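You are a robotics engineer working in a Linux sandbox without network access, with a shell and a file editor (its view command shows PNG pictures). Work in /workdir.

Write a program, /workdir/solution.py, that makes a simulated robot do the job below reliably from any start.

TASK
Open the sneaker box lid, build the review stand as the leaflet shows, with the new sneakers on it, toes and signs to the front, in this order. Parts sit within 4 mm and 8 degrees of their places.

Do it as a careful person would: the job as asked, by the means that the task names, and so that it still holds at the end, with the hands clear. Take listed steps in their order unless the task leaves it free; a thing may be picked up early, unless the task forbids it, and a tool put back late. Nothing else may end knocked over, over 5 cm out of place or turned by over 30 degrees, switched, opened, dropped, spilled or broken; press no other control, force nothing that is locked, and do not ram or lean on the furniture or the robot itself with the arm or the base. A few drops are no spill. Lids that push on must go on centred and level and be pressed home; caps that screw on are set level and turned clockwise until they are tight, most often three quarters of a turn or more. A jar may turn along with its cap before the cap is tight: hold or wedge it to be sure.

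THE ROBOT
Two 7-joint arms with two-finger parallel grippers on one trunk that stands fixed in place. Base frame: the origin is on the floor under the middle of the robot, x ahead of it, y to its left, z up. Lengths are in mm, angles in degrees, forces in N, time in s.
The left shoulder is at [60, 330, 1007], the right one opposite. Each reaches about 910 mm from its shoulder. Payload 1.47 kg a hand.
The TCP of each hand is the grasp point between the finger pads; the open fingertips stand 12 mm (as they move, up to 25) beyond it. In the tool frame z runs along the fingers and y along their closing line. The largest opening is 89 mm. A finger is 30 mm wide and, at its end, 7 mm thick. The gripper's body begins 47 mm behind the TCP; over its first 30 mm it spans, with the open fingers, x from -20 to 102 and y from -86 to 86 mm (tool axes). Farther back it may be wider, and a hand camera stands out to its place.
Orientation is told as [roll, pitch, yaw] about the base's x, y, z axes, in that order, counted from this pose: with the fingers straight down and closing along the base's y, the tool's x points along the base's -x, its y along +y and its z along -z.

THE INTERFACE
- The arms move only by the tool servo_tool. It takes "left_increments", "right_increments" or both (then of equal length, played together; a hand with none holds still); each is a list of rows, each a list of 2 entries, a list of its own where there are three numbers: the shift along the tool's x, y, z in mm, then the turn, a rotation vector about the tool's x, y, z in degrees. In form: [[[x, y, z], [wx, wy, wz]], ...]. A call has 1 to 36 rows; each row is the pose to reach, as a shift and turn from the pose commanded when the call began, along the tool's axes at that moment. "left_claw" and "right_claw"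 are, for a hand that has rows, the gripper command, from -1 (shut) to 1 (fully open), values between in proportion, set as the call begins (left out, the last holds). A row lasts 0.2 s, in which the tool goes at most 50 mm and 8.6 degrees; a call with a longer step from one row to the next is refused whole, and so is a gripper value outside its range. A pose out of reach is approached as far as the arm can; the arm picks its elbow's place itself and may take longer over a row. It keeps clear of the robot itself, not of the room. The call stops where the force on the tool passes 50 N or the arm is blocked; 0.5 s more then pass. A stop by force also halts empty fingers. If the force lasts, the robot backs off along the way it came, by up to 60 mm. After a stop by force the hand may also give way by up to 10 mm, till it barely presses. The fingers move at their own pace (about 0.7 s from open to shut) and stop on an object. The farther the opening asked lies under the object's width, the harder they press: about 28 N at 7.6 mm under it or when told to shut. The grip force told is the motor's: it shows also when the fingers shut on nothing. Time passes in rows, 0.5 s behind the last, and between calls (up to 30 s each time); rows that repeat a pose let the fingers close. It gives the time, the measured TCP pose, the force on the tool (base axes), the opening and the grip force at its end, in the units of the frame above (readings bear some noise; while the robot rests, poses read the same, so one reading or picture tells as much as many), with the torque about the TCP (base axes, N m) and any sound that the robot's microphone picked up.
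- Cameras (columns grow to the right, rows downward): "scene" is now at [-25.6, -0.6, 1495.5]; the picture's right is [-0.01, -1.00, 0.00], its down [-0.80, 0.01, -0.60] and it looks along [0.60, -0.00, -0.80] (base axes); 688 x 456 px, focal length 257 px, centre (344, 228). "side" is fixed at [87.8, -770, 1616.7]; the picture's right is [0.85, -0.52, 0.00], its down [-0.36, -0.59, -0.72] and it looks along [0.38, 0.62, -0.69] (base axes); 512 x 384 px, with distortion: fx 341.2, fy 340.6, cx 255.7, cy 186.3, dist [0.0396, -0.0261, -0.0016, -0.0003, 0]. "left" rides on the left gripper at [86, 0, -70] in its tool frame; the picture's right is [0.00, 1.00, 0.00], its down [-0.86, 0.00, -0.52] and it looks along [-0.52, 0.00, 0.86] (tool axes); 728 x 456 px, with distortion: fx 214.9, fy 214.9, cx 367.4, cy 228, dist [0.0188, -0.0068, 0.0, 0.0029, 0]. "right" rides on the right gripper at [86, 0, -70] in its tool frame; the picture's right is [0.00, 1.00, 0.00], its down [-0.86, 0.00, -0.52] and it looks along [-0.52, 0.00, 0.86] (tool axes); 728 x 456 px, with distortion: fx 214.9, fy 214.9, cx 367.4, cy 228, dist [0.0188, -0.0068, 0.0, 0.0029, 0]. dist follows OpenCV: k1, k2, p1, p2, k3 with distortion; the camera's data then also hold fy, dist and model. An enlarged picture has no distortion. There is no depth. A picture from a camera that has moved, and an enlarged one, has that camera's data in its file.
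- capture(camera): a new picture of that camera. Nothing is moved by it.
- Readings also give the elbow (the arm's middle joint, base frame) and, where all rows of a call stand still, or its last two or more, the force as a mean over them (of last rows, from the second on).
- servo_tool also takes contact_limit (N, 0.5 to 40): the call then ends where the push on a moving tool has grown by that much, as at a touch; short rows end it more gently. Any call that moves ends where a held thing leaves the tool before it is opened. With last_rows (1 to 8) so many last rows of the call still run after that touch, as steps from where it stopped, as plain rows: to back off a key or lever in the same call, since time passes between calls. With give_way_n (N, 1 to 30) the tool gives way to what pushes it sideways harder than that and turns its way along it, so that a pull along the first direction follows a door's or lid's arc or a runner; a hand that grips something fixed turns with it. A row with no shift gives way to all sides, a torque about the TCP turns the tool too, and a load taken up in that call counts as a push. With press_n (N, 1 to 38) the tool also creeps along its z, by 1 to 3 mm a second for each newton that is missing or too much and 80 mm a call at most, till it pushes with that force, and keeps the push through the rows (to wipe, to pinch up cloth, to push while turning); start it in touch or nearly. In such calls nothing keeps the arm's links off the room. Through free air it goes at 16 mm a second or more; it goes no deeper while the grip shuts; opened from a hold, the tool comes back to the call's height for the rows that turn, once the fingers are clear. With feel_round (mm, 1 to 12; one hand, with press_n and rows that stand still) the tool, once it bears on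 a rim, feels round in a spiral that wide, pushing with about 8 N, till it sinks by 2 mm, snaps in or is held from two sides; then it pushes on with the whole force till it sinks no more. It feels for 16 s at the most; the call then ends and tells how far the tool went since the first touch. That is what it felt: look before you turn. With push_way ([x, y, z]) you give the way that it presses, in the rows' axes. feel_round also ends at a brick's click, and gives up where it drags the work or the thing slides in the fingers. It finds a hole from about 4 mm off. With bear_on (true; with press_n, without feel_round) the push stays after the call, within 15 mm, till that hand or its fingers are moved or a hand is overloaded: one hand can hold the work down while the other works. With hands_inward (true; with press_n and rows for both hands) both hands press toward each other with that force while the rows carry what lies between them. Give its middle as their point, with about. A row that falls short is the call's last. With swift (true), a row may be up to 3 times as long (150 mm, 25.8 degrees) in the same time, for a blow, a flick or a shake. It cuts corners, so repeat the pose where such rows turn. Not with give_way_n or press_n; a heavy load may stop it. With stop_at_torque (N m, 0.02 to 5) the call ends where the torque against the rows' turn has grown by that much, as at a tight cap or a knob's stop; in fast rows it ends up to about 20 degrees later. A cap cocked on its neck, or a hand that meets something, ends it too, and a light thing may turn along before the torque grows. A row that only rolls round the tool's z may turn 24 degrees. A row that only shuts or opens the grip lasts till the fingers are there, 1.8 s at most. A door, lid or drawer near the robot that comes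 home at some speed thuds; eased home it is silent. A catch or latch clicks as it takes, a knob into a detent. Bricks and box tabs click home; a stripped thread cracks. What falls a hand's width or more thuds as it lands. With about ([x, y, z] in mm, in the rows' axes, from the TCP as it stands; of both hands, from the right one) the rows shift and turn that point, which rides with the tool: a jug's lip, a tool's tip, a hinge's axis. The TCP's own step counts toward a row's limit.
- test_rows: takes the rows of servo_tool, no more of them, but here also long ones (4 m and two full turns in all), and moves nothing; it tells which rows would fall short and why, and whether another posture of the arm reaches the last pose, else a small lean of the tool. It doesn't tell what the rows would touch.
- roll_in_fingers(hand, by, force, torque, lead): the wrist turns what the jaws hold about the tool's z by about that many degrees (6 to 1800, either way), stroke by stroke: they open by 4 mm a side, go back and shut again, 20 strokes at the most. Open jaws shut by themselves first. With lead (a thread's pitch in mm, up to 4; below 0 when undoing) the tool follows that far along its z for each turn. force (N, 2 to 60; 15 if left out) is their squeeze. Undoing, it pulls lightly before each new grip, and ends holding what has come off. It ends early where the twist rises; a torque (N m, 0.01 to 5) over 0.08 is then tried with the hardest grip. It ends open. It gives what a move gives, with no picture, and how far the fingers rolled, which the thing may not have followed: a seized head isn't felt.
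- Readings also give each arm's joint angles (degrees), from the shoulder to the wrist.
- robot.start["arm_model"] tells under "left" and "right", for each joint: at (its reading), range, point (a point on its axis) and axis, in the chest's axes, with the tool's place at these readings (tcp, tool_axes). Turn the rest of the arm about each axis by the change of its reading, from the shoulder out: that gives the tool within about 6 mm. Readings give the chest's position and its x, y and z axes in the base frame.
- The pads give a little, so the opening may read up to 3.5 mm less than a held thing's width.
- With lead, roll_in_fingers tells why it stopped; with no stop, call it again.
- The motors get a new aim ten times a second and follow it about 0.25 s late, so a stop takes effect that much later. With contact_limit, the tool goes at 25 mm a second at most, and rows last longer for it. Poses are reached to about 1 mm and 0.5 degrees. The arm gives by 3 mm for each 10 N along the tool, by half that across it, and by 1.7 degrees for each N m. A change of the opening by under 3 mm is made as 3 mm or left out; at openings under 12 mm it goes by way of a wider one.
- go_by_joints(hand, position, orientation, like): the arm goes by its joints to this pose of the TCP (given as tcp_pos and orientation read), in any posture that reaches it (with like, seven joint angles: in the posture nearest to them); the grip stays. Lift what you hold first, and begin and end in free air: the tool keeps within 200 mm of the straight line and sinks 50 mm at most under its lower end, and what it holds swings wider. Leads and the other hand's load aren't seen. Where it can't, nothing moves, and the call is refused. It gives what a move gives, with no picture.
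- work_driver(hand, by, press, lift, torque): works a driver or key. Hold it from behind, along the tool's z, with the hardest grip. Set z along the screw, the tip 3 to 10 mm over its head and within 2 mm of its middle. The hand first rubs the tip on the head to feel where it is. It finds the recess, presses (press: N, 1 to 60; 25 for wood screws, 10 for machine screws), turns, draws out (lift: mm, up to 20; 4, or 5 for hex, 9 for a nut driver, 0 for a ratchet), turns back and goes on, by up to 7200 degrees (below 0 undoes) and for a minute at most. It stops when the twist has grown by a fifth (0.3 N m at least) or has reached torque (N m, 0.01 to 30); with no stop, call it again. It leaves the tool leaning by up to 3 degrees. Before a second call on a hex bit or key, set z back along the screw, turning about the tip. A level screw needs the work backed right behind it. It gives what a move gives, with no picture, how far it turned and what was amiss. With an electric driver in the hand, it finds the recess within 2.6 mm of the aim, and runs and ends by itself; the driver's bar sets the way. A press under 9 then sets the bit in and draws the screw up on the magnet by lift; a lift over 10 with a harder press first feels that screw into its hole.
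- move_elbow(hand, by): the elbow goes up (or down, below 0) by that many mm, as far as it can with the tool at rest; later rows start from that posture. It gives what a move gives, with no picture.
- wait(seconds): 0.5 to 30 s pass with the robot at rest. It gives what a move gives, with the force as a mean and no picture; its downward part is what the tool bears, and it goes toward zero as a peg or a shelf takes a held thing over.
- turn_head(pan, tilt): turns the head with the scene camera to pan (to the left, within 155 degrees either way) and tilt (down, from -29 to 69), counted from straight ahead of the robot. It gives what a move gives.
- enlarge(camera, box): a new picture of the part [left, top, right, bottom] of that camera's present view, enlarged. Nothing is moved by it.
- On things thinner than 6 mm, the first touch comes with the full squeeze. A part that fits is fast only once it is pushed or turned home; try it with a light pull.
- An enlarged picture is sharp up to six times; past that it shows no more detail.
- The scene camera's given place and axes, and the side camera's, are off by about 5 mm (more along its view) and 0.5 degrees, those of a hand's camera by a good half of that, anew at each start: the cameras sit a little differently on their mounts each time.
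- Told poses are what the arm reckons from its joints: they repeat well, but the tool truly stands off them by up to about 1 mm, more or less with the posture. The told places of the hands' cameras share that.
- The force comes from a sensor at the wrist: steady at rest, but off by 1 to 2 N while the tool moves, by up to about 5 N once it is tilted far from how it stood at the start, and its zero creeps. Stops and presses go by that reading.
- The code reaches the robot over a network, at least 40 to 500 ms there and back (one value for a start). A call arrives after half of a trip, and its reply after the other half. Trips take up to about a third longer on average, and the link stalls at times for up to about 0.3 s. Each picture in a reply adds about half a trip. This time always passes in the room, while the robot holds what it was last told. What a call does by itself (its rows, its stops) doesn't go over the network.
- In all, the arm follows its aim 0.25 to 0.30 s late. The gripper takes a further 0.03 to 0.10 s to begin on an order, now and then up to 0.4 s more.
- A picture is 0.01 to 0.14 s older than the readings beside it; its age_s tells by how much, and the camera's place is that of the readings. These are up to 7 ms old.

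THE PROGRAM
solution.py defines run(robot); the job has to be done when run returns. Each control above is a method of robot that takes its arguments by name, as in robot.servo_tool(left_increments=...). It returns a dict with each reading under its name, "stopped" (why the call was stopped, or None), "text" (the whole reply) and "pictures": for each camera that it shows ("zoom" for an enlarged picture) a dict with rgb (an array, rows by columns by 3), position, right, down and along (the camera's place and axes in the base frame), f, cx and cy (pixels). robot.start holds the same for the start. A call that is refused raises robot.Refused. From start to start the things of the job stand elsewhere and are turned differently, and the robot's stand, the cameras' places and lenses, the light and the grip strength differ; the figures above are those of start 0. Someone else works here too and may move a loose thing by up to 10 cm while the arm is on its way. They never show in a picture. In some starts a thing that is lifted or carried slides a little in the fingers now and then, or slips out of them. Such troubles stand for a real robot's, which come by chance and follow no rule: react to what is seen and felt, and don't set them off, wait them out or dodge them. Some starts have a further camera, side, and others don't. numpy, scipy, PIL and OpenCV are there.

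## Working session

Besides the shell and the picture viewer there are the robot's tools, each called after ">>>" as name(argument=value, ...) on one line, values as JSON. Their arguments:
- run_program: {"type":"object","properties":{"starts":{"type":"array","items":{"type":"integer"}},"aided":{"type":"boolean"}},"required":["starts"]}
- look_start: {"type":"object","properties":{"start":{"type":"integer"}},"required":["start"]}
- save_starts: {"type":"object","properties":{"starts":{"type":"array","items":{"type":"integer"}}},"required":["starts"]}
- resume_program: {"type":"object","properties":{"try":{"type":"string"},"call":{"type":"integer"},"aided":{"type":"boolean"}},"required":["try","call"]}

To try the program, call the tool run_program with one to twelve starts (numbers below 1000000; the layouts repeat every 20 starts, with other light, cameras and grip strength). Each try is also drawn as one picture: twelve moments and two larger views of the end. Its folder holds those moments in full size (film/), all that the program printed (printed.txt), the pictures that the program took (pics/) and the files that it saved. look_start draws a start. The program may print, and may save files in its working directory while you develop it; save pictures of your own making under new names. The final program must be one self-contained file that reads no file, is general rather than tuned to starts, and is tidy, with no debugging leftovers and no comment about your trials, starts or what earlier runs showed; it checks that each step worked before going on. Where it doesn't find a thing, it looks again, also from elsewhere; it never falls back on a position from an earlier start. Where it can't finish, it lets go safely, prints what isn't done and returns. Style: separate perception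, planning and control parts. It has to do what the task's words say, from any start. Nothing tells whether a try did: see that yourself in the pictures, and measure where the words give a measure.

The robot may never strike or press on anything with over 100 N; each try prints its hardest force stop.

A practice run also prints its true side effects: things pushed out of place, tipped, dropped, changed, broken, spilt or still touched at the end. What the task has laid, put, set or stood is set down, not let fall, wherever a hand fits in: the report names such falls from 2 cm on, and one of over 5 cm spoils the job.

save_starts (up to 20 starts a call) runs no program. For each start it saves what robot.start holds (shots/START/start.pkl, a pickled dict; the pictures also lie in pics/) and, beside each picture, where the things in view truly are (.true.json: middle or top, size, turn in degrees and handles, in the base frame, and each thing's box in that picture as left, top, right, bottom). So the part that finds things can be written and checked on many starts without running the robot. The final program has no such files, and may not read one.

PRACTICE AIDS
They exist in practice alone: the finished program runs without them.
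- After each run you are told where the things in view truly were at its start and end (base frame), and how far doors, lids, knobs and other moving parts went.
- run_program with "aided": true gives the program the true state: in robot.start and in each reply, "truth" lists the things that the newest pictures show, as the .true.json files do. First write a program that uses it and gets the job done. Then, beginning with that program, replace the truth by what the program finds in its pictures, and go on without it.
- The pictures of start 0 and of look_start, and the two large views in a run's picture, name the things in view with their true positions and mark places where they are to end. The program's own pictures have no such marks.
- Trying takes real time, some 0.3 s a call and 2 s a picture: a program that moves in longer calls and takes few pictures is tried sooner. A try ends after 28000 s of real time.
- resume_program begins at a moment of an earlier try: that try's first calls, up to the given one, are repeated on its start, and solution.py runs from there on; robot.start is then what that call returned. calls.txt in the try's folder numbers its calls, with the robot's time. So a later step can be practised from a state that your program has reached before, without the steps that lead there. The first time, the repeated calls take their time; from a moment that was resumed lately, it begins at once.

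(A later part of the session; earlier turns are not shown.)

```bash
cd /workdir && cat src/c_vision.py src/d_search.py src/e_eyes.py
```

```text
# ======================================================================================
# Perception: pictures, and the fit of a shape to their edges
# ======================================================================================

COLOURS = {  # least and most of log(red / green), log(blue / green) and log(green)
    "metal": ((-0.05, -0.30, 3.0), (0.24, 0.05, 6.0)),
    "black": ((-0.05, -0.22, 3.0), (0.20, 0.05, 4.5)),
    "grey": ((-0.05, -0.24, 4.5), (0.19, 0.05, 5.3)),
    "white": ((-0.05, -0.24, 4.8), (0.20, 0.05, 6.0)),
    "red": ((0.42, -0.40, 3.0), (2.00, 0.10, 5.3)),
    "yellow": ((-0.05, -2.00, 4.3), (0.50, -0.42, 6.0)),
    "purple": ((0.05, 0.08, 3.0), (0.70, 0.90, 5.4)),
    "walnut": ((0.17, -0.38, 4.1), (0.45, -0.10, 5.0)),
}


def likeness(level, colours):
    """How well each pixel matches one of the colours, from 0 to 1."""
    values = np.stack([level[..., 0] - level[..., 1], level[..., 2] - level[..., 1], level[..., 1]], -1)
    matches = [np.exp(-np.sum(((values - np.clip(values, *COLOURS[name])) / [0.06, 0.06, 0.2]) ** 2, -1))
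               for name in colours]
    return np.max(matches, axis=0).astype(np.float32) if colours else np.ones(level.shape[:-1], np.float32)


class View:
    """An undistorted picture with the place of its camera."""

    def __init__(self, picture, camera, mounts):
        self.camera, self.mounts = camera, mounts
        self.rgb = picture["rgb"]
        self.focal, self.centre = picture["f"], np.array([picture["cx"], picture["cy"]])
        self.size = np.array(self.rgb.shape[1::-1])
        axes = Rotation.from_matrix(np.c_[picture["right"], picture["down"], picture["along"]]).as_matrix()
        self.told = pose(picture["position"], axes)
        self.level = cv2.GaussianBlur(np.log(self.rgb.astype(np.float32) + 20), (0, 0), 0.9)
        self.own = []
        self.cache = {}

    @property
    def frame(self):
        return self.told @ self.mounts.get(self.camera, np.eye(4))

    @property
    def eye(self):
        return self.frame[:3, 3]

    def project(self, points):
        frame = self.frame
        local = (points - frame[:3, 3]) @ frame[:3, :3]
        return self.centre + self.focal * local[..., :2] / np.maximum(local[..., 2:], 1.0)

    def on_level(self, pixels, height):
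        rays = np.c_[(np.asarray(pixels, float) - self.centre) / self.focal, np.ones(len(pixels))]
        rays = rays @ self.frame[:3, :3].T
        return self.eye + rays * ((height - self.eye[2]) / np.minimum(rays[:, 2], -1e-3))[:, None]

    def scale(self, point):
        """Pixels to a millimetre at this point."""
        return self.focal / max((point - self.eye) @ self.frame[:3, 2], 1.0)

    def shows(self, points, screens=(), margin=1.0):
        """Which points lie in the picture and are hidden neither by the screens nor by the robot."""
        pixels = self.project(points)
        shown = np.all((pixels > 3) & (pixels < self.size - 4), axis=-1)
        for shape, frame in itertools.chain(screens, self.own):
            if shown.any():
                back = inverse(frame)
                shown[shown] = ~shape.blocks(apply(back, self.eye), apply(back, points[shown]), margin)
        return shown

    def read(self, image, pixels):
        pixels = np.asarray(pixels, np.float32)
        return cv2.remap(image, pixels[..., 0], pixels[..., 1], cv2.INTER_LINEAR, borderMode=cv2.BORDER_REPLICATE)


class Trace:
    """The edges that one view shows near the lines of a thing; those beside its colour count most."""

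    FAINT = 0.012

    def __init__(self, view, kind, frame, screens, reach):
        self.view, self.colours, shape = view, kind.colours, kind.shape
        chosen = np.flatnonzero(shape.seen_from(apply(inverse(frame), view.eye)))
        points = apply(frame, shape.points[chosen])
        ways = view.project(points + shape.ways[chosen] @ frame[:3, :3].T) - view.project(points)
        self.scale = view.scale(apply(frame, shape.middle))
        keep = view.shows(points, screens) & (np.linalg.norm(ways, axis=1) > 0.25 * self.scale)
        self.points, self.pixels, ways = shape.points[chosen[keep]], view.project(points[keep]), unit(ways[keep])
        self.normals, self.axes = ways[:, ::-1] * [1, -1], np.abs(shape.ways[chosen[keep]]).argmax(1)
        self.offsets = self.strengths = np.zeros((0, 1))
        if keep.any():
            self.find_edges(ways, int(min(reach * self.scale + 4, 70)))

    def find_edges(self, ways, span):
        steps = np.arange(-span - 2, span + 3)
        lines = self.pixels[:, None] + steps[None, :, None] * self.normals[:, None]
        spread = np.clip(0.6 * self.scale, 1, 2.5)
        rows = [self.view.read(self.view.level, lines + k * spread * ways[:, None]) for k in (-2, -1, 0, 1, 2)]
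        profile = np.mean(rows, axis=0)
        across = np.linalg.norm(profile[:, 2:] - profile[:, :-2], axis=-1) / 2
        lengthwise = np.linalg.norm(rows[3] - rows[1], axis=-1)[:, 2:-2] / (2 * spread)
        before, here, after = across[:, :-2], across[:, 1:-1], across[:, 2:]
        peak = (here > before) & (here >= after) & (here > 1.5 * lengthwise)
        self.offsets = steps[2:-2] + np.clip((before - after) / np.minimum(2 * (before + after - 2 * here), -1e-9), -1, 1)
        tint = likeness(profile, self.colours)
        self.strengths = (peak * here ** 3 / (here ** 3 + self.FAINT ** 3)
                          * np.minimum(0.25 + np.maximum(tint[:, :-4], tint[:, 4:]), 1))

    def pull(self, frame, width):
        """For each point: how far off the edge lies, in pixels, and how sure that is."""
        now = np.sum((self.view.project(apply(frame, self.points)) - self.pixels) * self.normals, axis=1)
        misses = self.offsets - now[:, None]
        votes = self.strengths * np.exp(-0.5 * (misses / max(width * self.scale, 0.7)) ** 2)
        total = votes.sum(1)
        return (votes * misses).sum(1) / (total + 1e-9), np.minimum(total, 1)

    def slopes(self, frame, pivot):
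        """How the points move along their normals with the shape's pose and with the camera's mount."""
        camera = self.view.frame
        points = apply(frame, self.points)
        local = (points - camera[:3, 3]) @ camera[:3, :3]
        depth = -np.sum(self.normals * local[:, :2], axis=1) / local[:, 2]
        by_local = np.c_[self.normals, depth] * self.view.focal / local[:, 2:]
        by_point = by_local @ camera[:3, :3].T
        return (np.c_[by_point, np.radians(np.cross(points - pivot, by_point))],
                -np.c_[by_local, np.radians(np.cross(local, by_local))])


class Fit:
    """A pose, and a score from 0 to 1 that is high only if every view bears out the lines of every direction."""

    def __init__(self, frame, traces):
        self.frame, self.count = frame, sum(len(trace.points) for trace in traces)
        groups = [support[trace.axes == axis] for trace, support in ((one, one.pull(frame, 0.8)[1]) for one in traces)
                  for axis in set(trace.axes)]
        weights = np.sqrt([len(group) for group in groups] + [3])
        self.score = np.exp(np.average(np.log([group.mean() + 0.06 for group in groups] + [0.2]), weights=weights))


def best_fit(fits):
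    return max(fits, key=lambda fit: fit.score)


TIPPED = (30, 30, 6, 15, 15, 30)
FLAT = (30, 30, 1e-3, 1e-3, 1e-3, 30)
MOUNT_SPREAD = {"left": (5.0, 0.4), "right": (5.0, 0.4), "scene": (6.0, 0.6)}


def fit_kind(views, kind, frame, screens=(), spread=FLAT, reach=5.0, calibrate=(), basis=None):
    """Moves a thing until its lines lie on the pictures' edges.

    spread tells how far it may shift along and turn about the axes of the basis, or else about its
    middle; the cameras named in calibrate have their mounts fitted along with it.
    """
    axes = np.kron(np.eye(2), np.eye(3) if basis is None else basis[:3, :3])
    names = list(calibrate)
    stiffness = np.concatenate([spread] + [np.repeat(MOUNT_SPREAD[name], 3) for name in names]) ** -2.0
    moved = np.zeros(len(stiffness))
    mounts = views[0].mounts
    for stage in (reach, max(reach / 2.5, 1.0), 0.8):
        traces = [trace for trace in (Trace(view, kind, frame, screens, 2 * stage) for view in views)
                  if len(trace.points)]
        for width in stage * np.array([0.9, 0.9, 0.7, 0.7, 0.55, 0.55, 0.4, 0.4]):
            pivot = apply(frame, kind.shape.middle) if basis is None else basis[:3, 3]
            matrix, vector = np.diag(stiffness), -stiffness * moved
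            for trace in traces:
                misses, weights = trace.pull(frame, width)
                by_pose, by_mount = trace.slopes(frame, pivot)
                slopes = np.hstack([by_pose @ axes] + [by_mount * (name == trace.view.camera) for name in names])
                weights = weights * min(1.0, 40 / len(weights)) / (0.5 * trace.scale + 0.3) ** 2
                matrix += slopes.T @ (slopes * weights[:, None])
                vector += slopes.T @ (weights * misses)
            step = np.linalg.solve(matrix, vector)
            moved += step
            shift, twist = (axes @ step[:6]).reshape(2, 3)
            frame = shifted(turned(frame, turn(twist), pivot), shift)
            for name, change in zip(names, step[6:].reshape(-1, 6)):
                mounts[name] = mounts.get(name, np.eye(4)) @ pose(change[:3], turn(change[3:]))
    return Fit(frame, traces)


# ======================================================================================
# Perception: the search for things, and what is known of them
# ======================================================================================

class Evidence:
    """What a view tells at a coarse grain: edges by their direction, and likeness to a kind's colours.

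    What the robot or a known thing covers, and what lies outside the picture, tells nothing.
    """

    WAYS, UNKNOWN = 12, 0.3

    def __init__(self, view, kind, place, grain, known):
        self.view, self.kind = view, kind
        self.shrink = min(1.0, 2.5 / (grain * view.scale(place)))
        self.grain = max(grain * view.scale(place) * self.shrink, 1.5)
        level = cv2.resize(view.level, None, fx=self.shrink, fy=self.shrink, interpolation=cv2.INTER_AREA)
        self.size = np.array(level.shape[1::-1])
        covered = self.covered(known)
        self.layers = np.concatenate([self.edges(level, covered), likeness(level, kind.colours)[None]])
        self.layers[:-1, covered] = np.maximum(self.layers[:-1, covered], self.UNKNOWN)
        self.layers[-1, covered] = 0.6
        self.busy = self.layers[:-1].max(0) * ~covered

    def pixels(self, points):
        return (self.view.project(points) + 0.5) * self.shrink - 0.5

    def covered(self, known):
        mask = np.zeros(self.size[::-1], np.uint8)
        for shape, frame in [(thing.kind.shape, thing.frame) for thing in known if thing.kind not in BELOW] + self.view.own:
            for solid in shape.solids:
                outline = cv2.convexHull(np.clip(self.pixels(apply(frame, solid.corners)), -9000, 9000).astype(np.int32))
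                cv2.fillConvexPoly(mask, outline, 1)
        for thing in known:
            if thing.kind in BELOW:
                shape = thing.kind.shape
                for middle, way in zip(apply(thing.frame, shape.points), shape.ways @ thing.frame[:3, :3].T):
                    ends = np.clip(self.pixels(np.array([middle - 4 * way, middle + 4 * way])), -9000, 9000)
                    cv2.line(mask, *(end.round().astype(int).tolist() for end in ends), 1)
        mask = cv2.dilate(mask, np.ones((int(self.grain) + 2,) * 2, np.uint8))
        mask[[0, -1]] = mask[:, [0, -1]] = 1
        return mask > 0

    def edges(self, level, covered):
        slope_x, slope_y = (cv2.Sobel(level, cv2.CV_32F, *order, scale=0.125) for order in ((1, 0), (0, 1)))
        plain, crossed = (slope_x ** 2 - slope_y ** 2).sum(-1), 2 * (slope_x * slope_y).sum(-1)
        strength, angle = np.hypot(plain, crossed) ** 0.5, np.arctan2(crossed, plain) / 2
        here = np.stack(np.meshgrid(*(np.arange(count) for count in self.size)), -1)
        step = np.stack([np.cos(angle), np.sin(angle)], -1)
        crest = strength >= np.maximum(self.view.read(strength, here + step), self.view.read(strength, here - step))
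        strength = (crest & ~covered) * strength ** 3 / (strength ** 3 + (1.5 * Trace.FAINT) ** 3)
        disc = cv2.getStructuringElement(cv2.MORPH_ELLIPSE, (2 * round(0.8 * self.grain) + 1,) * 2)
        layers = np.array([cv2.GaussianBlur(cv2.dilate(strength * np.cos(angle - k * np.pi / self.WAYS) ** 12, disc),
                                            (0, 0), 0.4 * self.grain) for k in range(self.WAYS)])
        return np.maximum(layers - 0.7 * layers.min(0), 0)

    def lookup(self, layer, places, offsets):
        """The layers' values at the offsets from each place."""
        frame = self.view.frame
        local = (((places - frame[:3, 3]) @ frame[:3, :3]).astype(np.float32).T[:, :, None]
                 + (offsets @ frame[:3, :3]).astype(np.float32).T[:, None])
        scale = np.float32(self.view.focal * self.shrink) / np.maximum(local[2], 1)
        column, row = (np.clip(local[k] * scale + np.float32((self.view.centre[k] + 0.5) * self.shrink),
                               0, self.size[k] - 1).astype(np.int32) for k in (0, 1))
        return self.layers.ravel()[(layer * self.size[1] + row) * self.size[0] + column]

    def promising(self, places, rest):
        """Which places show edges and the right colour nearby, or can't be seen."""
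        middle = apply(rest, self.kind.shape.middle)
        span = 2 * int(0.4 * self.kind.shape.radius * self.view.scale(places.mean(0)) * self.shrink) + 3
        tint = cv2.blur(self.layers[-1], (span // 2 + 1,) * 2)
        busy = cv2.dilate(np.maximum(self.busy, self.layers[:-1].min(0) >= self.UNKNOWN), np.ones((span, span)))
        return self.view.read(((tint > 0.25) & (busy > 0.4)).astype(np.float32), self.pixels(places + middle)[:, None])[:, 0] > 0.5

    def votes(self, places, frame):
        """For the shape, posed by the frame over each place: edge support, its weight, and colour."""
        shape, there = self.kind.shape, shifted(frame, places.mean(0))
        eye = apply(inverse(there), self.view.eye)
        lines, skin = (np.arange(len(points))[::len(points) // count + 1] for points, count in
                       ((shape.points, 150), (self.kind.skin, 60)))
        lines, skin = lines[shape.seen_from(eye, shape.points[lines])], skin[shape.seen_from(eye, self.kind.skin[skin])]
        points = shape.points[lines]
        ways = self.view.project(apply(there, points + shape.ways[lines])) - self.view.project(apply(there, points))
        lengths = np.linalg.norm(ways, axis=1) / self.view.scale(there[:3, 3])
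        layers = np.round(np.arctan2(ways[:, 0], -ways[:, 1]) * self.WAYS / np.pi).astype(np.int32) % self.WAYS
        inner = shape.middle + 0.85 * (self.kind.skin[skin] - shape.middle)
        return (self.lookup(layers, places, apply(frame, points)) @ lengths, lengths.sum(),
                self.lookup(self.WAYS, places, apply(frame, inner)).mean(1))


def search(evidence, kind, places, rest, headings):
    """The likeliest poses of a thing that rests in this way on one of the places, with their scores."""
    if kind is not BOARD:
        places = places[np.mean([one.promising(places, rest) for one in evidence], axis=0) > 0.7]
    tiles = np.unique(places[:, :2] // max(120, 2 * kind.shape.radius), axis=0, return_inverse=True)[1].ravel()
    found = []
    for tile in (places[tiles == k] for k in set(tiles)):
        for frame in (pose(rotation=rz(angle)) @ rest for angle in headings):
            support, weight, tint = (np.sum(column, axis=0) for column in zip(*(one.votes(tile, frame) for one in evidence)))
            scores = support / (weight + 1) * np.minimum(0.2 + tint / len(evidence), 1)
            for _ in range(3):
                found.append((scores.max(), shifted(frame, tile[scores.argmax()])))
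                scores[np.linalg.norm(tile - tile[scores.argmax()], axis=1) < 0.5 * kind.shape.radius] = 0
    return found


def ink_seen(views, kind, frame, screens):
    """Above zero where the views show print on the kind's patch of ink, below zero where they show none."""
    points, total = apply(frame, kind.ink), 0.0
    for view in views:
        facing = unit(view.eye - points[0]) @ -frame[:3, 0]
        shown = points[view.shows(points, screens)]
        if facing > 0.2 and len(shown) > len(points) / 2:
            brightness = view.read(view.level, view.project(shown)[None])[0, :, 1]
            total += facing * (min(np.ptp(np.percentile(brightness, [12, 85])), 0.7) - 0.3)
    return total


BELOW = (TABLE, CLUTTER, MAT, RACK, BASE, OPEN_BOX)


class World:
    """The things that have been found, and where they are."""

    SURE, LEAST = 0.6, 0.42

    def __init__(self):
        self.things = []

    def add(self, kind, frame):
        self.things.append(Thing(kind, frame))
        return self.things[-1]

    def of(self, kind):
        return [thing for thing in self.things if thing.kind is kind]

    def others(self, *skipped):
        return [thing for thing in self.things if thing not in skipped]

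    def screens(self, *skipped):
        return [(thing.kind.shape, thing.frame) for thing in self.others(*skipped)
                if thing.kind not in (TABLE, CLUTTER, MAT)]

    def floor(self, spots):
        """The spots, each lifted to the top that a thing would stand on there."""
        places = np.c_[spots, np.full(len(spots), np.nan)]
        for thing in self.things:
            if thing.kind in FLOORS:
                slab = thing.kind.shape.solids[0]
                top = thing.frame[2, 3] + slab.corners[:, 2].max()
                over = slab.distance(apply(inverse(thing.frame), np.c_[spots, np.full(len(spots), top - 1)])) < 0
                places[over, 2] = np.fmax(places[over, 2], top)
        return places[~np.isnan(places[:, 2])]

    def bears(self, kind, frame):
        """Whether one level top lies under all of a thing in this pose."""
        corners = apply(frame, kind.shape.corners)
        under = self.floor(corners[:, :2])
        return len(under) == len(corners) and np.all(np.abs(under[:, 2] - corners[:, 2].min()) < 1)

    def candidates(self, views, kind, places, grain, rests, headings=None):
        """The best few poses of a search that differ from each other."""
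        evidence = [Evidence(view, kind, places.mean(0), grain, self.things) for view in views]
        found = []
        for rest in rests:
            upright = [same for same in kind.twins + kind.likes[1:] if np.allclose(rest[2, :3] @ same[:3, :3], rest[2, :3])]
            reach = np.linalg.norm(apply(rest, kind.shape.corners)[:, :2], axis=1).max()
            span = 360 / len(upright)
            turns = np.linspace(0, span, int(span / min(np.degrees(1.8 * grain / reach), 15)) + 1, endpoint=False)
            found += search(evidence, kind, places, rest, turns if headings is None else headings)
        chosen = []
        for score, frame in sorted(found, key=lambda pair: -pair[0])[:300]:
            if len(chosen) < 16 and not any(self.alike(kind, frame, other, 4 * grain, 25) for _, other in chosen):
                chosen.append((score, frame))
        return chosen

    @staticmethod
    def alike(kind, first, second, distance, angle):
        centre = pose(kind.shape.middle)
        return any(np.all(np.array(apart(first @ twin @ centre, second @ centre)) < (distance, angle))
                   for twin in kind.twins)

    def settle(self, views, kind, frame, skipped=(), reach=4.0, tipping=False):
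        """The best pose near a guess: as it rests there or, where the pictures differ, tipped."""
        screens = self.screens(*skipped)
        best = best_fit(fit_kind(views, kind, frame, screens, FLAT, width) for width in (reach, 1.8))
        if tipping and best.score < self.SURE:
            centre = apply(frame, kind.shape.middle)
            tipped = best_fit(fit_kind(views, kind, turned(frame, turn(tip), centre), screens, TIPPED, reach + 1)
                              for tip in ((0, 0, 0), (13, 0, 0), (-13, 0, 0), (0, 13, 0), (0, -13, 0)))
            best = tipped if tipped.score > best.score + 0.07 else best
        return best

    def is_free(self, kind, frame):
        """Whether no known part lies where this one would."""
        core = kind.shape.middle + 0.6 * (kind.skin - kind.shape.middle)
        return clearance(apply(frame, core), [thing for thing in self.things if thing.kind.grips], 1) > 0

    def facing(self, views, kind, frame):
        """Of the poses with the same outline, the one whose print lies where the views show it."""
        if kind.ink is None:
            return frame
        return max((frame @ like for like in kind.likes), key=lambda option: ink_seen(views, kind, option, self.screens()))

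    def fits(self, views, kind, places, rests, headings=None):
        """The fits of a search, the best first."""
        grain = float(np.clip(kind.shape.radius / 28, 3, 7))
        found = self.candidates(views, kind, places, grain, rests, headings)[:16 if kind in PARTS else 4]
        fits = [self.settle(views, kind, frame, reach=grain + 1, tipping=k < 4 and kind in (HEEL_REST, TOE_REST))
                for k, (_, frame) in enumerate(found)]
        return sorted(fits, key=lambda fit: -fit.score)

    def find(self, views, kind, count, places, rests, least=LEAST):
        """Adds things that the views show on the places until there are as many as the count."""
        for fit in self.fits(views, kind, places, rests) if len(self.of(kind)) < count else []:
            if len(self.of(kind)) < count and fit.score > least and self.is_free(kind, fit.frame):
                self.add(kind, self.facing(views, kind, fit.frame))

    def track(self, views, thing, span=0):
        """Measures a thing anew, and looks for it within the span if it isn't plainly there; tells whether it was seen."""
        known, kind = self.things, thing.kind
        self.things = self.others(thing)
        best = self.settle(views, kind, thing.frame, tipping=bool(kind.grips))
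        if span and best.score < self.SURE:
            spots = thing.frame[:2, 3] + grid(*[np.arange(-span, span + 1, max(3, kind.shape.radius / 35))] * 2)
            places = self.floor(spots) if kind.grips else np.c_[spots, np.full(len(spots), thing.frame[2, 3])]
            headings = None if kind.grips else heading(thing.frame) + np.arange(-40, 41, 4)
            rivals = self.fits(views, kind, places, kind.rests if kind.grips else [np.eye(4)], headings)
            best = best_fit([best] + [fit for fit in rivals if fit.score > best.score + 0.1
                                      and (not kind.grips or self.is_free(kind, fit.frame))])
        self.things = known
        if best.score > self.LEAST:
            thing.move(best.frame)
        return best.score > self.LEAST


class Eyes:
    """Takes enlarged pictures, and knows the cameras' mounts and what the robot hides from them."""

    def __init__(self, link, hands):
        self.link, self.hands, self.mounts = link, hands, {}
        self.plain = {name: View(link.robot.start["pictures"][name], name, {}) for name in ("scene", *hands)}
        self.riding = {side: inverse(hand.frame) @ self.plain[side].told for side, hand in hands.items()}

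    def face(self, target):
        offset = target - self.plain["scene"].eye
        pan, tilt = np.degrees([np.arctan2(offset[1], offset[0]), np.arctan2(-offset[2], np.hypot(*offset[:2]))])
        self.link.call("turn_head", pan=float(pan), tilt=float(min(tilt, 68)))
        self.plain["scene"] = View(self.link.call("capture", camera="scene")["pictures"]["scene"], "scene", {})

    def look(self, camera, target, half):
        """A view of what lies within half a span of the target."""
        plain = self.plain[camera]
        if camera in self.hands:
            plain.told = self.hands[camera].frame @ self.riding[camera]
        reach = plain.size / 2 * np.clip(2 * half * plain.scale(target) / plain.size[1], 1 / 6, 1)
        centre = np.clip(plain.project(target), reach, plain.size - reach)
        reply = self.link.call("enlarge", camera=camera, box=np.r_[centre - reach, centre + reach].round().astype(int).tolist())
        view = View(reply["pictures"]["zoom"], camera, self.mounts)
        for side, hand in self.hands.items():
            gripper = hand_shape(round(hand.gap))
            view.own += ([(Shape(gripper.solids[:5], lines=[]), hand.frame)] if side == camera else
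                         [(gripper, hand.frame), (hand.arm.shape(hand.reading("joint angles")), np.eye(4))])
            if hand.load:
                view.own.append((hand.load.kind.shape, hand.frame @ hand.hold))
        return view
```

```bash
cd /workdir && cat src/f_planning.py
```

```text
# ======================================================================================
# Planning: reach, clearance, grasps and routes
# ======================================================================================

SIDES = ("right", "left")
DOWN = np.diag([1.0, -1.0, -1.0])


def hand_axes(yaw, tilt=0.0):
    """The camera's side points toward yaw, and the fingers lean that way by tilt."""
    return rz(yaw) @ ry(-tilt) @ DOWN


def backed_off(tool, distance):
    """The tool's pose after it has gone up this far, square to the line along which it shuts."""
    return shifted(tool, distance * unit(EZ - tool[2, 1] * tool[:3, 1]))


class Arm:
    """The kinematics of one arm, for many poses at once."""

    RADIUS, WRIST = 54, 247

    def __init__(self, model, chest):
        self.zero, self.limits = np.array(model["at"]), np.array(model["range"])
        self.points = apply(chest, model["point"])
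        self.axes = unit(np.array(model["axis"]) @ chest[:3, :3].T)
        self.tool = chest @ pose(model["tcp"], np.transpose(model["tool_axes"]))
        self.shoulder = self.points[0]

    def chain(self, joints):
        """The joints' points and axes and the tool's pose."""
        angles = np.radians(joints - self.zero)[:, :, None, None]
        frames = np.tile(np.eye(4), (len(joints), 1, 1))
        points, axes = [], []
        for k, (point, axis) in enumerate(zip(self.points, self.axes)):
            points.append(frames[:, :3, :3] @ point + frames[:, :3, 3])
            axes.append(frames[:, :3, :3] @ axis)
            cross = np.cross(np.eye(3), axis)
            rotation = np.eye(3) + np.sin(angles[:, k]) * cross + (1 - np.cos(angles[:, k])) * (cross @ cross)
            frames[:, :3, 3] += (frames[:, :3, :3] @ (point - rotation @ point)[..., None])[..., 0]
            frames[:, :3, :3] = frames[:, :3, :3] @ rotation
        return np.stack(points, 1), np.stack(axes, 1), frames @ self.tool

    def shape(self, joints):
        """Blocks around the limbs."""
        points, cube = self.chain(joints[None])[0][0, [0, 2, 3, 5, 6]], grid(*[(-self.RADIUS, self.RADIUS)] * 3)
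        return Shape([Solid(np.vstack([start + cube, end + cube])) for start, end in zip(points, points[1:])], lines=[])

    def bearing(self, position):
        offset = position - self.shoulder
        return np.degrees(np.arctan2(offset[..., 1], offset[..., 0]))

    def solve(self, tools):
        """Joint angles with the elbow up, and the strain of each posture (infinite where out of reach)."""
        tools = np.asarray(tools)
        joints = np.tile([0.0, 15, 0, 90, 0, 60, 0], (len(tools), 1))
        joints[:, 0] = self.bearing(tools[:, :3, 3] - self.WRIST * tools[:, :3, 2]) * self.axes[0, 2]
        _, axes, reached = self.chain(joints)
        rest = reached[:, :3, :3].transpose(0, 2, 1) @ tools[:, :3, :3]
        roll = np.arctan2(rest[:, 1, 0] - rest[:, 0, 1], rest[:, 0, 0] + rest[:, 1, 1])
        joints[:, 6] = np.degrees(roll) * np.sum(axes[:, 6] * reached[:, :3, 2], axis=1)
        for _ in range(24):
            points, axes, reached = self.chain(joints)
            twist = Rotation.from_matrix(tools[:, :3, :3] @ reached[:, :3, :3].transpose(0, 2, 1)).as_rotvec()
            error = np.c_[(tools[:, :3, 3] - reached[:, :3, 3]) / 300, twist]
            slopes = np.concatenate([np.cross(axes, reached[:, None, :3, 3] - points) / 300, axes], 2)
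            wish = -np.radians(joints) * [0, 0, 0.5, 0, 0.08, 0, 0]
            error_left = error - (wish[:, None] @ slopes)[:, 0]
            matrix = slopes.transpose(0, 2, 1) @ slopes + 0.001 * np.eye(6)
            step = wish + (slopes @ np.linalg.solve(matrix, error_left[..., None]))[..., 0]
            joints += np.degrees(step / np.maximum(np.abs(step).max(1, keepdims=True) / 0.35, 1))
            joints[:, 3] = np.maximum(joints[:, 3], 30)
        joints[:, 6] = wrap(joints[:, 6])
        room = np.minimum(joints - self.limits[:, 0], self.limits[:, 1] - joints).min(1)
        strain = (np.maximum(65 - joints[:, 3], 0) * 0.8 + np.maximum(45 - room, 0) * 0.6
                  + np.maximum(25 - joints[:, 5], 0) * 0.4)
        fine = (np.abs(error).max(1) < 0.006) & (room > 14) & (joints[:, 3] > 38)
        return joints, np.where(fine, strain, np.inf)

    def strain_among(self, tools, things):
        """As solve, but a posture whose forearm comes near a thing counts as out of reach."""
        joints, strain = self.solve(tools)
        points = self.chain(joints)[0]
        forearm = np.stack([points[:, 5] + share * (points[:, 3] - points[:, 5]) for share in (0, 0.2, 0.4)], 1)
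        room = distances(forearm.reshape(-1, 3), things, self.RADIUS + 20).reshape(-1, 3).min(1) - self.RADIUS
        return joints, np.where(room > 6, strain + 20 - room, np.inf)


class Grasp:
    """The tool's pose in a part's frame, with the part's width and the opening to come and go with."""

    def __init__(self, tool, width, dislike=0.0, play=18):
        self.tool, self.width, self.dislike = tool, width, dislike
        self.opening = min(round(width) + play, 88)


def pinched_area(kind, tool, width):
    """How much of the part lies between the pads, in square millimetres."""
    pad = grid(np.arange(-14, 15, 2), [0], fingertip(width) - np.arange(1, 30, 2))
    return 4 * np.sum(kind.shape.distance(apply(tool, pad)) < 0)


@functools.cache
def grasps_of(kind):
    """All grasps of a kind of part, with shallower ones for when it lies on its side."""
    grasps, lying = [], [rest @ twin for rest in kind.rests[1:] for twin in kind.twins]
    lying = [rest for k, rest in enumerate(lying) if not any(np.allclose(rest[2], other[2]) for other in lying[:k])]
    for grip in kind.grips:
        angles = range(0, 360, 15) if grip.way_in is None else [grip.way_in]
        for angle, side, depth in itertools.product(angles, (1, -1), grip.depths):
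            approach = turn(angle * grip.axis) @ unit(grip.axis[2] * grip.axis - EZ)
            axes = np.c_[np.cross(side * grip.axis, approach), side * grip.axis, approach]
            tool = pose(grip.point - (fingertip(grip.width) - depth) * approach, axes)
            grasp = Grasp(tool, grip.width, grip.dislike + 0.6 * (max(grip.depths) - depth))
            points = apply(tool, hand_points(grasp.opening))
            if grip.way_in is not None or kind.shape.distance(points).min() > 3:
                grasps.append(grasp)
                for rest in lying if depth == min(grip.depths) else ():
                    lift = 3.5 - apply(rest, points)[:, 2].min()
                    shallow = shifted(tool, lift * rest[2, :3])
                    area = pinched_area(kind, shallow, grip.width) if lift > 0 and approach @ rest[2, :3] < -0.6 else 0
                    if area > 40:
                        grasps.append(Grasp(shallow, grip.width, grip.dislike + 1500 / area, play=10))
    return grasps


Move = collections.namedtuple("Move", "cost thing side grasp place")


def cheapest(moves):
    return min(filter(None, moves), key=lambda move: move.cost, default=None)


class Planner:
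    """Chooses grasps, places, viewpoints and routes among the things that the world holds."""

    STEEPEST, MARGINS = 76, (2.5, 0.5, -2.0)

    def __init__(self, arms, world):
        self.arms, self.world = arms, world
        self.banned, self.margin = set(), self.MARGINS[0]

    def reach_costs(self, side, tools, things):
        """The cost of working at each pose and a little above it."""
        tools, arm = np.array(tools).reshape(-1, 4, 4), self.arms[side]
        tilts = np.degrees(np.arccos(np.clip(-tools[:, 2, 2], -1, 1)))
        wrists = tools[:, :3, 3] - arm.WRIST * tools[:, :3, 2]
        chosen = np.flatnonzero((tilts < self.STEEPEST) & (np.linalg.norm(wrists - arm.shoulder, axis=1) < 725))
        costs = np.full(len(tools), np.inf)
        if len(chosen):
            above = tools[chosen] + pose(55 * EZ) - np.eye(4)
            strain = arm.strain_among(np.vstack([tools[chosen], above]), things)[1]
            costs[chosen] = strain.reshape(2, -1).max(0) + 0.25 * tilts[chosen]
        return costs

    def crowding(self, grasp, frame, things):
        """The cost of the hand's nearness to things as it comes down on a part in this pose, shuts and opens."""
        tool = frame @ grasp.tool
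        points = np.vstack([swept(hand_points(grasp.opening), [backed_off(tool, z) for z in (0, 20, 45)]),
                            apply(tool, hand_points(round(grasp.width)))])
        room = clearance(points, things, 10)
        return np.inf if room < self.margin else 0.4 * (10 - room) ** 2

    def picks(self, thing, things):
        """The ways to take a part as it stands, as moves without a place."""
        crowding, moves = functools.cache(lambda grasp: self.crowding(grasp, thing.frame, things)), []
        for side in SIDES:
            grasps = [grasp for grasp in grasps_of(thing.kind) if (side, grasp) not in self.banned]
            costs = self.reach_costs(side, [thing.frame @ grasp.tool for grasp in grasps], things)
            moves += [Move(cost + grasp.dislike + crowding(grasp), thing, side, grasp, None)
                      for cost, grasp in zip(costs, grasps) if cost < np.inf and crowding(grasp) < np.inf]
        return moves

    def transfer(self, picks, places, things):
        """The best move that begins with one of the picks and ends at one of the places."""
        options = []
        for side in SIDES:
            moves = [pick._replace(place=place @ twin) for pick in picks if pick.side == side
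                     for place in places for twin in pick.thing.kind.twins]
            costs = self.reach_costs(side, [move.place @ move.grasp.tool for move in moves], things)
            options += [move._replace(cost=move.cost + cost) for move, cost in zip(moves, costs) if cost < np.inf]
        best, least = None, np.inf
        for move in sorted(options, key=lambda option: option.cost):
            if move.cost < least:
                cost = move.cost + self.crowding(move.grasp, move.place, things)
                if cost < least:
                    best, least = move._replace(cost=cost), cost
        return best

    def stages(self, kind, things):
        """Free places where a part can wait: for each roomy spot and each way of resting, its poses there."""
        mat, base = (self.world.of(floor)[0].frame for floor in (MAT, BASE))
        standing = [thing for thing in things if thing.kind not in (TABLE, MAT, BASE)]
        if kind in (MAST, LONG_POST, SHORT_POST):
            parts = [thing for thing in standing if thing.kind is not RACK]
            holes = [mat @ pose((*hole, 0)) for hole in RACK_HOLES]
            yield [hole for hole in holes if clearance(apply(hole, kind.skin), parts) > 8]
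        spots = np.vstack([apply(mat, grid(range(-130, 131, 20), range(-590, 200, 20), [0])), apply(base, [(32, 0, 0)])])
        spots = self.world.floor(spots[:, :2])
        to_rims = np.linalg.norm(spots[:, None, :2] - apply(base, BASE.shape.points)[:, :2], axis=2).min(1)
        merits = (np.minimum(distances(spots + 15 * EZ, standing, 90), to_rims + 15)
                  - 0.08 * np.abs(np.linalg.norm(spots - self.arms["right"].shoulder, axis=1) - 560))
        for _ in range(5):
            spot = spots[merits.argmax()]
            merits[np.linalg.norm(spots - spot, axis=1) < 70] = -np.inf
            for rest in kind.steady:
                frames = [pose(spot, rz(angle)) @ rest for angle in range(0, 360, 30)]
                yield [frame for frame in frames
                       if self.world.bears(kind, frame) and clearance(apply(frame, kind.skin), standing) > 10]

    def set_aside(self, picks, things):
        """A move to any place where the part can wait."""
        stages = self.stages(picks[0].thing.kind, things) if picks else []
        return next(filter(None, (self.transfer(picks, frames, things) for frames in stages)), None)

    def regrasp(self, picks, place, things):
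        """A move to a stage from which another grasp gets the part to the place, or which at least rights it a little."""
        if not picks or not self.picks(Thing(picks[0].thing.kind, place), things):
            return None
        thing, righting = picks[0].thing, []
        for frames in self.stages(thing.kind, things):
            firsts = sorted(filter(None, (self.transfer(picks, [frame], things) for frame in frames)), key=lambda move: move.cost)
            seconds = (self.transfer(self.picks(Thing(thing.kind, move.place), things), [place], things) for move in firsts)
            pairs = (first._replace(cost=first.cost + second.cost) for first, second in zip(firsts, seconds) if second)
            best = cheapest(itertools.islice(pairs, 4))
            if best:
                return best
            righting += [move for move in firsts if lean(move.place) < lean(thing.frame) - 40]
        return cheapest(righting)

    def unblock(self, thing, loose):
        """A move that takes a neighbour out of the hand's way to the part."""
        neighbours = [other for other in loose if other is not thing]
        options = []
        for pick in self.picks(thing, self.world.others(*loose)):
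            blockers = [other for other in neighbours if self.crowding(pick.grasp, thing.frame, [other]) == np.inf]
            options.append((pick.cost + 30 * len(blockers), pick, blockers))
        for _, pick, blockers in sorted((option for option in options if option[2]), key=lambda option: option[0])[:6]:
            room = Thing(Kind("room for the hand", hand_shape(pick.grasp.opening)), thing.frame @ pick.grasp.tool)
            moves = [self.set_aside(self.picks(other, self.world.others(other)), self.world.others(other) + [room])
                     for other in blockers]
            if any(moves):
                return cheapest(moves)
        return None

    def next_move(self, choices, place, loose):
        """The first move toward getting one of the parts to the place, and whether it gets it there."""
        for self.margin in self.MARGINS:
            starts = [(self.picks(thing, self.world.others(thing)), self.world.others(thing)) for thing in choices]
            direct = cheapest(self.transfer(picks, [place], things) for picks, things in starts)
            move = (direct or cheapest(self.regrasp(picks, place, things) for picks, things in starts)
                    or cheapest(self.unblock(thing, loose) for thing in choices))
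            if move:
                return move, move is direct
        return None, False

    def lid_stroke(self, box):
        """The side, and the poses in which one finger hooks under the lid's rim and leads it over the hinge."""
        def tool(angle, out, up, along_hinge, slant):
            axes = rx(55 - 0.8 * max(0, angle - 40)) @ DOWN @ ry(slant)
            tip = HINGE + along_hinge * EX + rx(-angle) @ [0, -out, up]
            return box.frame @ pose(tip - axes @ [-14 * np.sign(slant), LID_GAP / 2, fingertip(LID_GAP)], axes)

        stations = [(0, 250, -46), (0, 213.5, -46), (0, 215, 9)] + [(angle, 208, -46) for angle in range(15, 161, 5)]
        options = []
        for side, along_hinge, slant in itertools.product(SIDES, (-40, -70, -100), (0, 12, 24)):
            path = [tool(*station, along_hinge, slant) for station in stations]
            strain = self.arms[side].strain_among(path + [raised(path[0], 80)], self.world.others(box))[1].max()
            room = clearance(swept(hand_points(LID_GAP), path[:3]), self.world.others(box), 10)
            options.append((strain + 0.6 * slant - 0.1 * along_hinge + 5 * (10 - room), side, path))
        return min(options, key=lambda option: option[0])[1:]

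    def base_way(self, base):
        """Poses through which the base comes to face the front within easy reach; none if it stands so."""
        board, things = self.world.of(MAT)[0].frame, [thing for thing in self.world.others(base, *base.riders) if thing.kind not in (TABLE, MAT)]
        farthest, askew = max(565, board[0, 3] - 45), wrap(heading(base.frame) - heading(board))
        if abs(askew) < 10 and base.frame[0, 3] < farthest + 12:
            return []
        outline, options = along(rounded(130, 120, 12, 12), 15)[0], []
        turns = [angle for angle in (-askew, 360 * np.sign(askew) - askew) if abs(angle) < 200]
        for spot, angle in itertools.product(grid(board[0, 3] + np.arange(-50, 41, 10), base.frame[1, 3] + np.arange(-70, 71, 10)), turns):
            there = pose((*spot, base.frame[2, 3]), base.frame[:3, :3])
            spins = [turned(there, rz(part), there[:3, 3]) for part in np.linspace(0, angle, int(abs(angle) / 10) + 2)]
            corners = [base.frame] + spins + [shifted(spins[-1], min(farthest - spot[0], 0) * EX)]
            room = clearance(swept(outline, corners), things, 16)
            length = np.linalg.norm(spot - base.frame[:2, 3]) + max(spot[0] - farthest, 0)
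            options.append((0.1 * length + 0.02 * abs(angle) + 0.2 * (16 - room) ** 2, corners))
        return evenly(min(options, key=lambda option: option[0])[1], 4, 2)

    def base_stroke(self, base, handle, way):
        """The pick of the handle, a part in the base, that leads the base farthest, and how many poses it gets through."""
        things, seat, options = self.world.others(handle, base), inverse(base.frame) @ handle.frame, []
        stations = list(range(0, len(way) - 1, 5)) + [len(way) - 1]
        for pick in self.picks(handle, self.world.others(handle)):
            if pick.grasp.width < 10 and pick.grasp.dislike == 0:
                tools = [way[k] @ seat @ pick.grasp.tool for k in stations]
                joints, strain = self.arms[pick.side].strain_among(tools, things)
                fine = ((strain < 30) & (np.abs(np.diff(joints[:, 6], prepend=joints[0, 6])) < 60)
                        & [clearance(apply(tool, hand_points(pick.grasp.opening)), things) > 2 for tool in tools])
                count = np.cumprod(fine).sum()
                if count > 1:
                    options.append((0.3 * (pick.cost + strain[:count].max()) - stations[count - 1], pick, stations[count - 1] + 1))
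        return min(options, key=lambda option: option[0], default=(0, None, 0))[1:]

    def viewpoint(self, side, target, distance, twist, tilt, points):
        """A free pose, near the wished twist and tilt, from which the hand's camera looks at the target."""
        arm, options = self.arms[side], grid((distance, distance + 50, distance + 100), range(-90, 91, 15), range(0, 56, 5))
        axes = [hand_axes(arm.bearing(target), option[2]) @ rz(option[1]) for option in options]
        tools = [pose(target - one @ (CAMERA + option[0] * SIGHT), one) for option, one in zip(options, axes)]
        costs = arm.strain_among(tools, self.world.things)[1] + np.abs(options - (distance, twist, tilt)) @ (0.15, 0.3, 0.5)
        return next((tools[k] for k in np.argsort(costs) if costs[k] < np.inf
                     and clearance(apply(tools[k], points), self.world.things, 31) > 30), None)

    def leg(self, side, start, goal, step):
        """Poses on a straight line; the hand rolls the way that its last joint can follow."""
        ends, arm = [], self.arms[side]
        for frame in (start, goal):
            axes = frame[:3, :3] @ DOWN
            yaw = np.degrees(np.arctan2(axes[1, 0] - axes[0, 1], axes[0, 0] + axes[1, 1]))
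            bearing = arm.bearing(frame[:3, 3] - arm.WRIST * frame[:3, 2])
            ends.append(np.r_[frame[:3, 3], bearing + wrap(yaw - bearing), turn_vector(rz(-yaw) @ axes)])
        change = ends[1] - ends[0]
        if apart(start, goal)[1] < 20:
            change[3] = wrap(change[3])
        count = int(max(np.linalg.norm(change[:3]) / step, np.linalg.norm(change[3:]) / 7.5)) + 1
        values = ends[0] + np.outer(np.arange(1, count + 1) / count, change)
        return [pose(value[:3], rz(value[3]) @ turn(value[4:]) @ DOWN) for value in values]

    def route(self, side, start, goal, points, step=40.0):
        """Poses from start to goal that keep the points, given in the tool's frame, clear of all things."""
        things, arm = self.world.things, self.arms[side]
        tight = min(clearance(apply(frame, points), things, 18) for frame in (start, goal)) - 2
        inward = unit((arm.shoulder - (start[:3, 3] + goal[:3, 3]) / 2) * [1, 1, 0])
        for rise, pull in sorted(itertools.product(range(-150, 301, 30), (0, 90, 180)),
                                 key=lambda pair: abs(pair[0]) + 1.5 * pair[1]):
            level = max(start[2, 3], goal[2, 3]) + rise
            first, last = (raised(frame, max(level - frame[2, 3], 0)) for frame in (start, goal))
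            across = self.leg(side, first, last, step)
            bulge = pull * np.sin(np.pi * np.arange(1, len(across) + 1) / len(across))
            across = [shifted(frame, amount * inward) for frame, amount in zip(across, bulge)]
            path = evenly([start, first] + across + [goal], step)
            joints, strain = arm.strain_among(path, things)
            if np.isinf(strain[2:-1]).any() or np.abs(np.diff(joints[:, 6])).max(initial=0) > 90:
                continue
            needed = tight if np.all(np.array(apart(start, goal)) < 12) else 16
            if (clearance(swept(points, path), things, 18) > tight
                    and clearance(swept(points, evenly([first] + across, 20)), things, 18) > needed):
                return path
        return None
```

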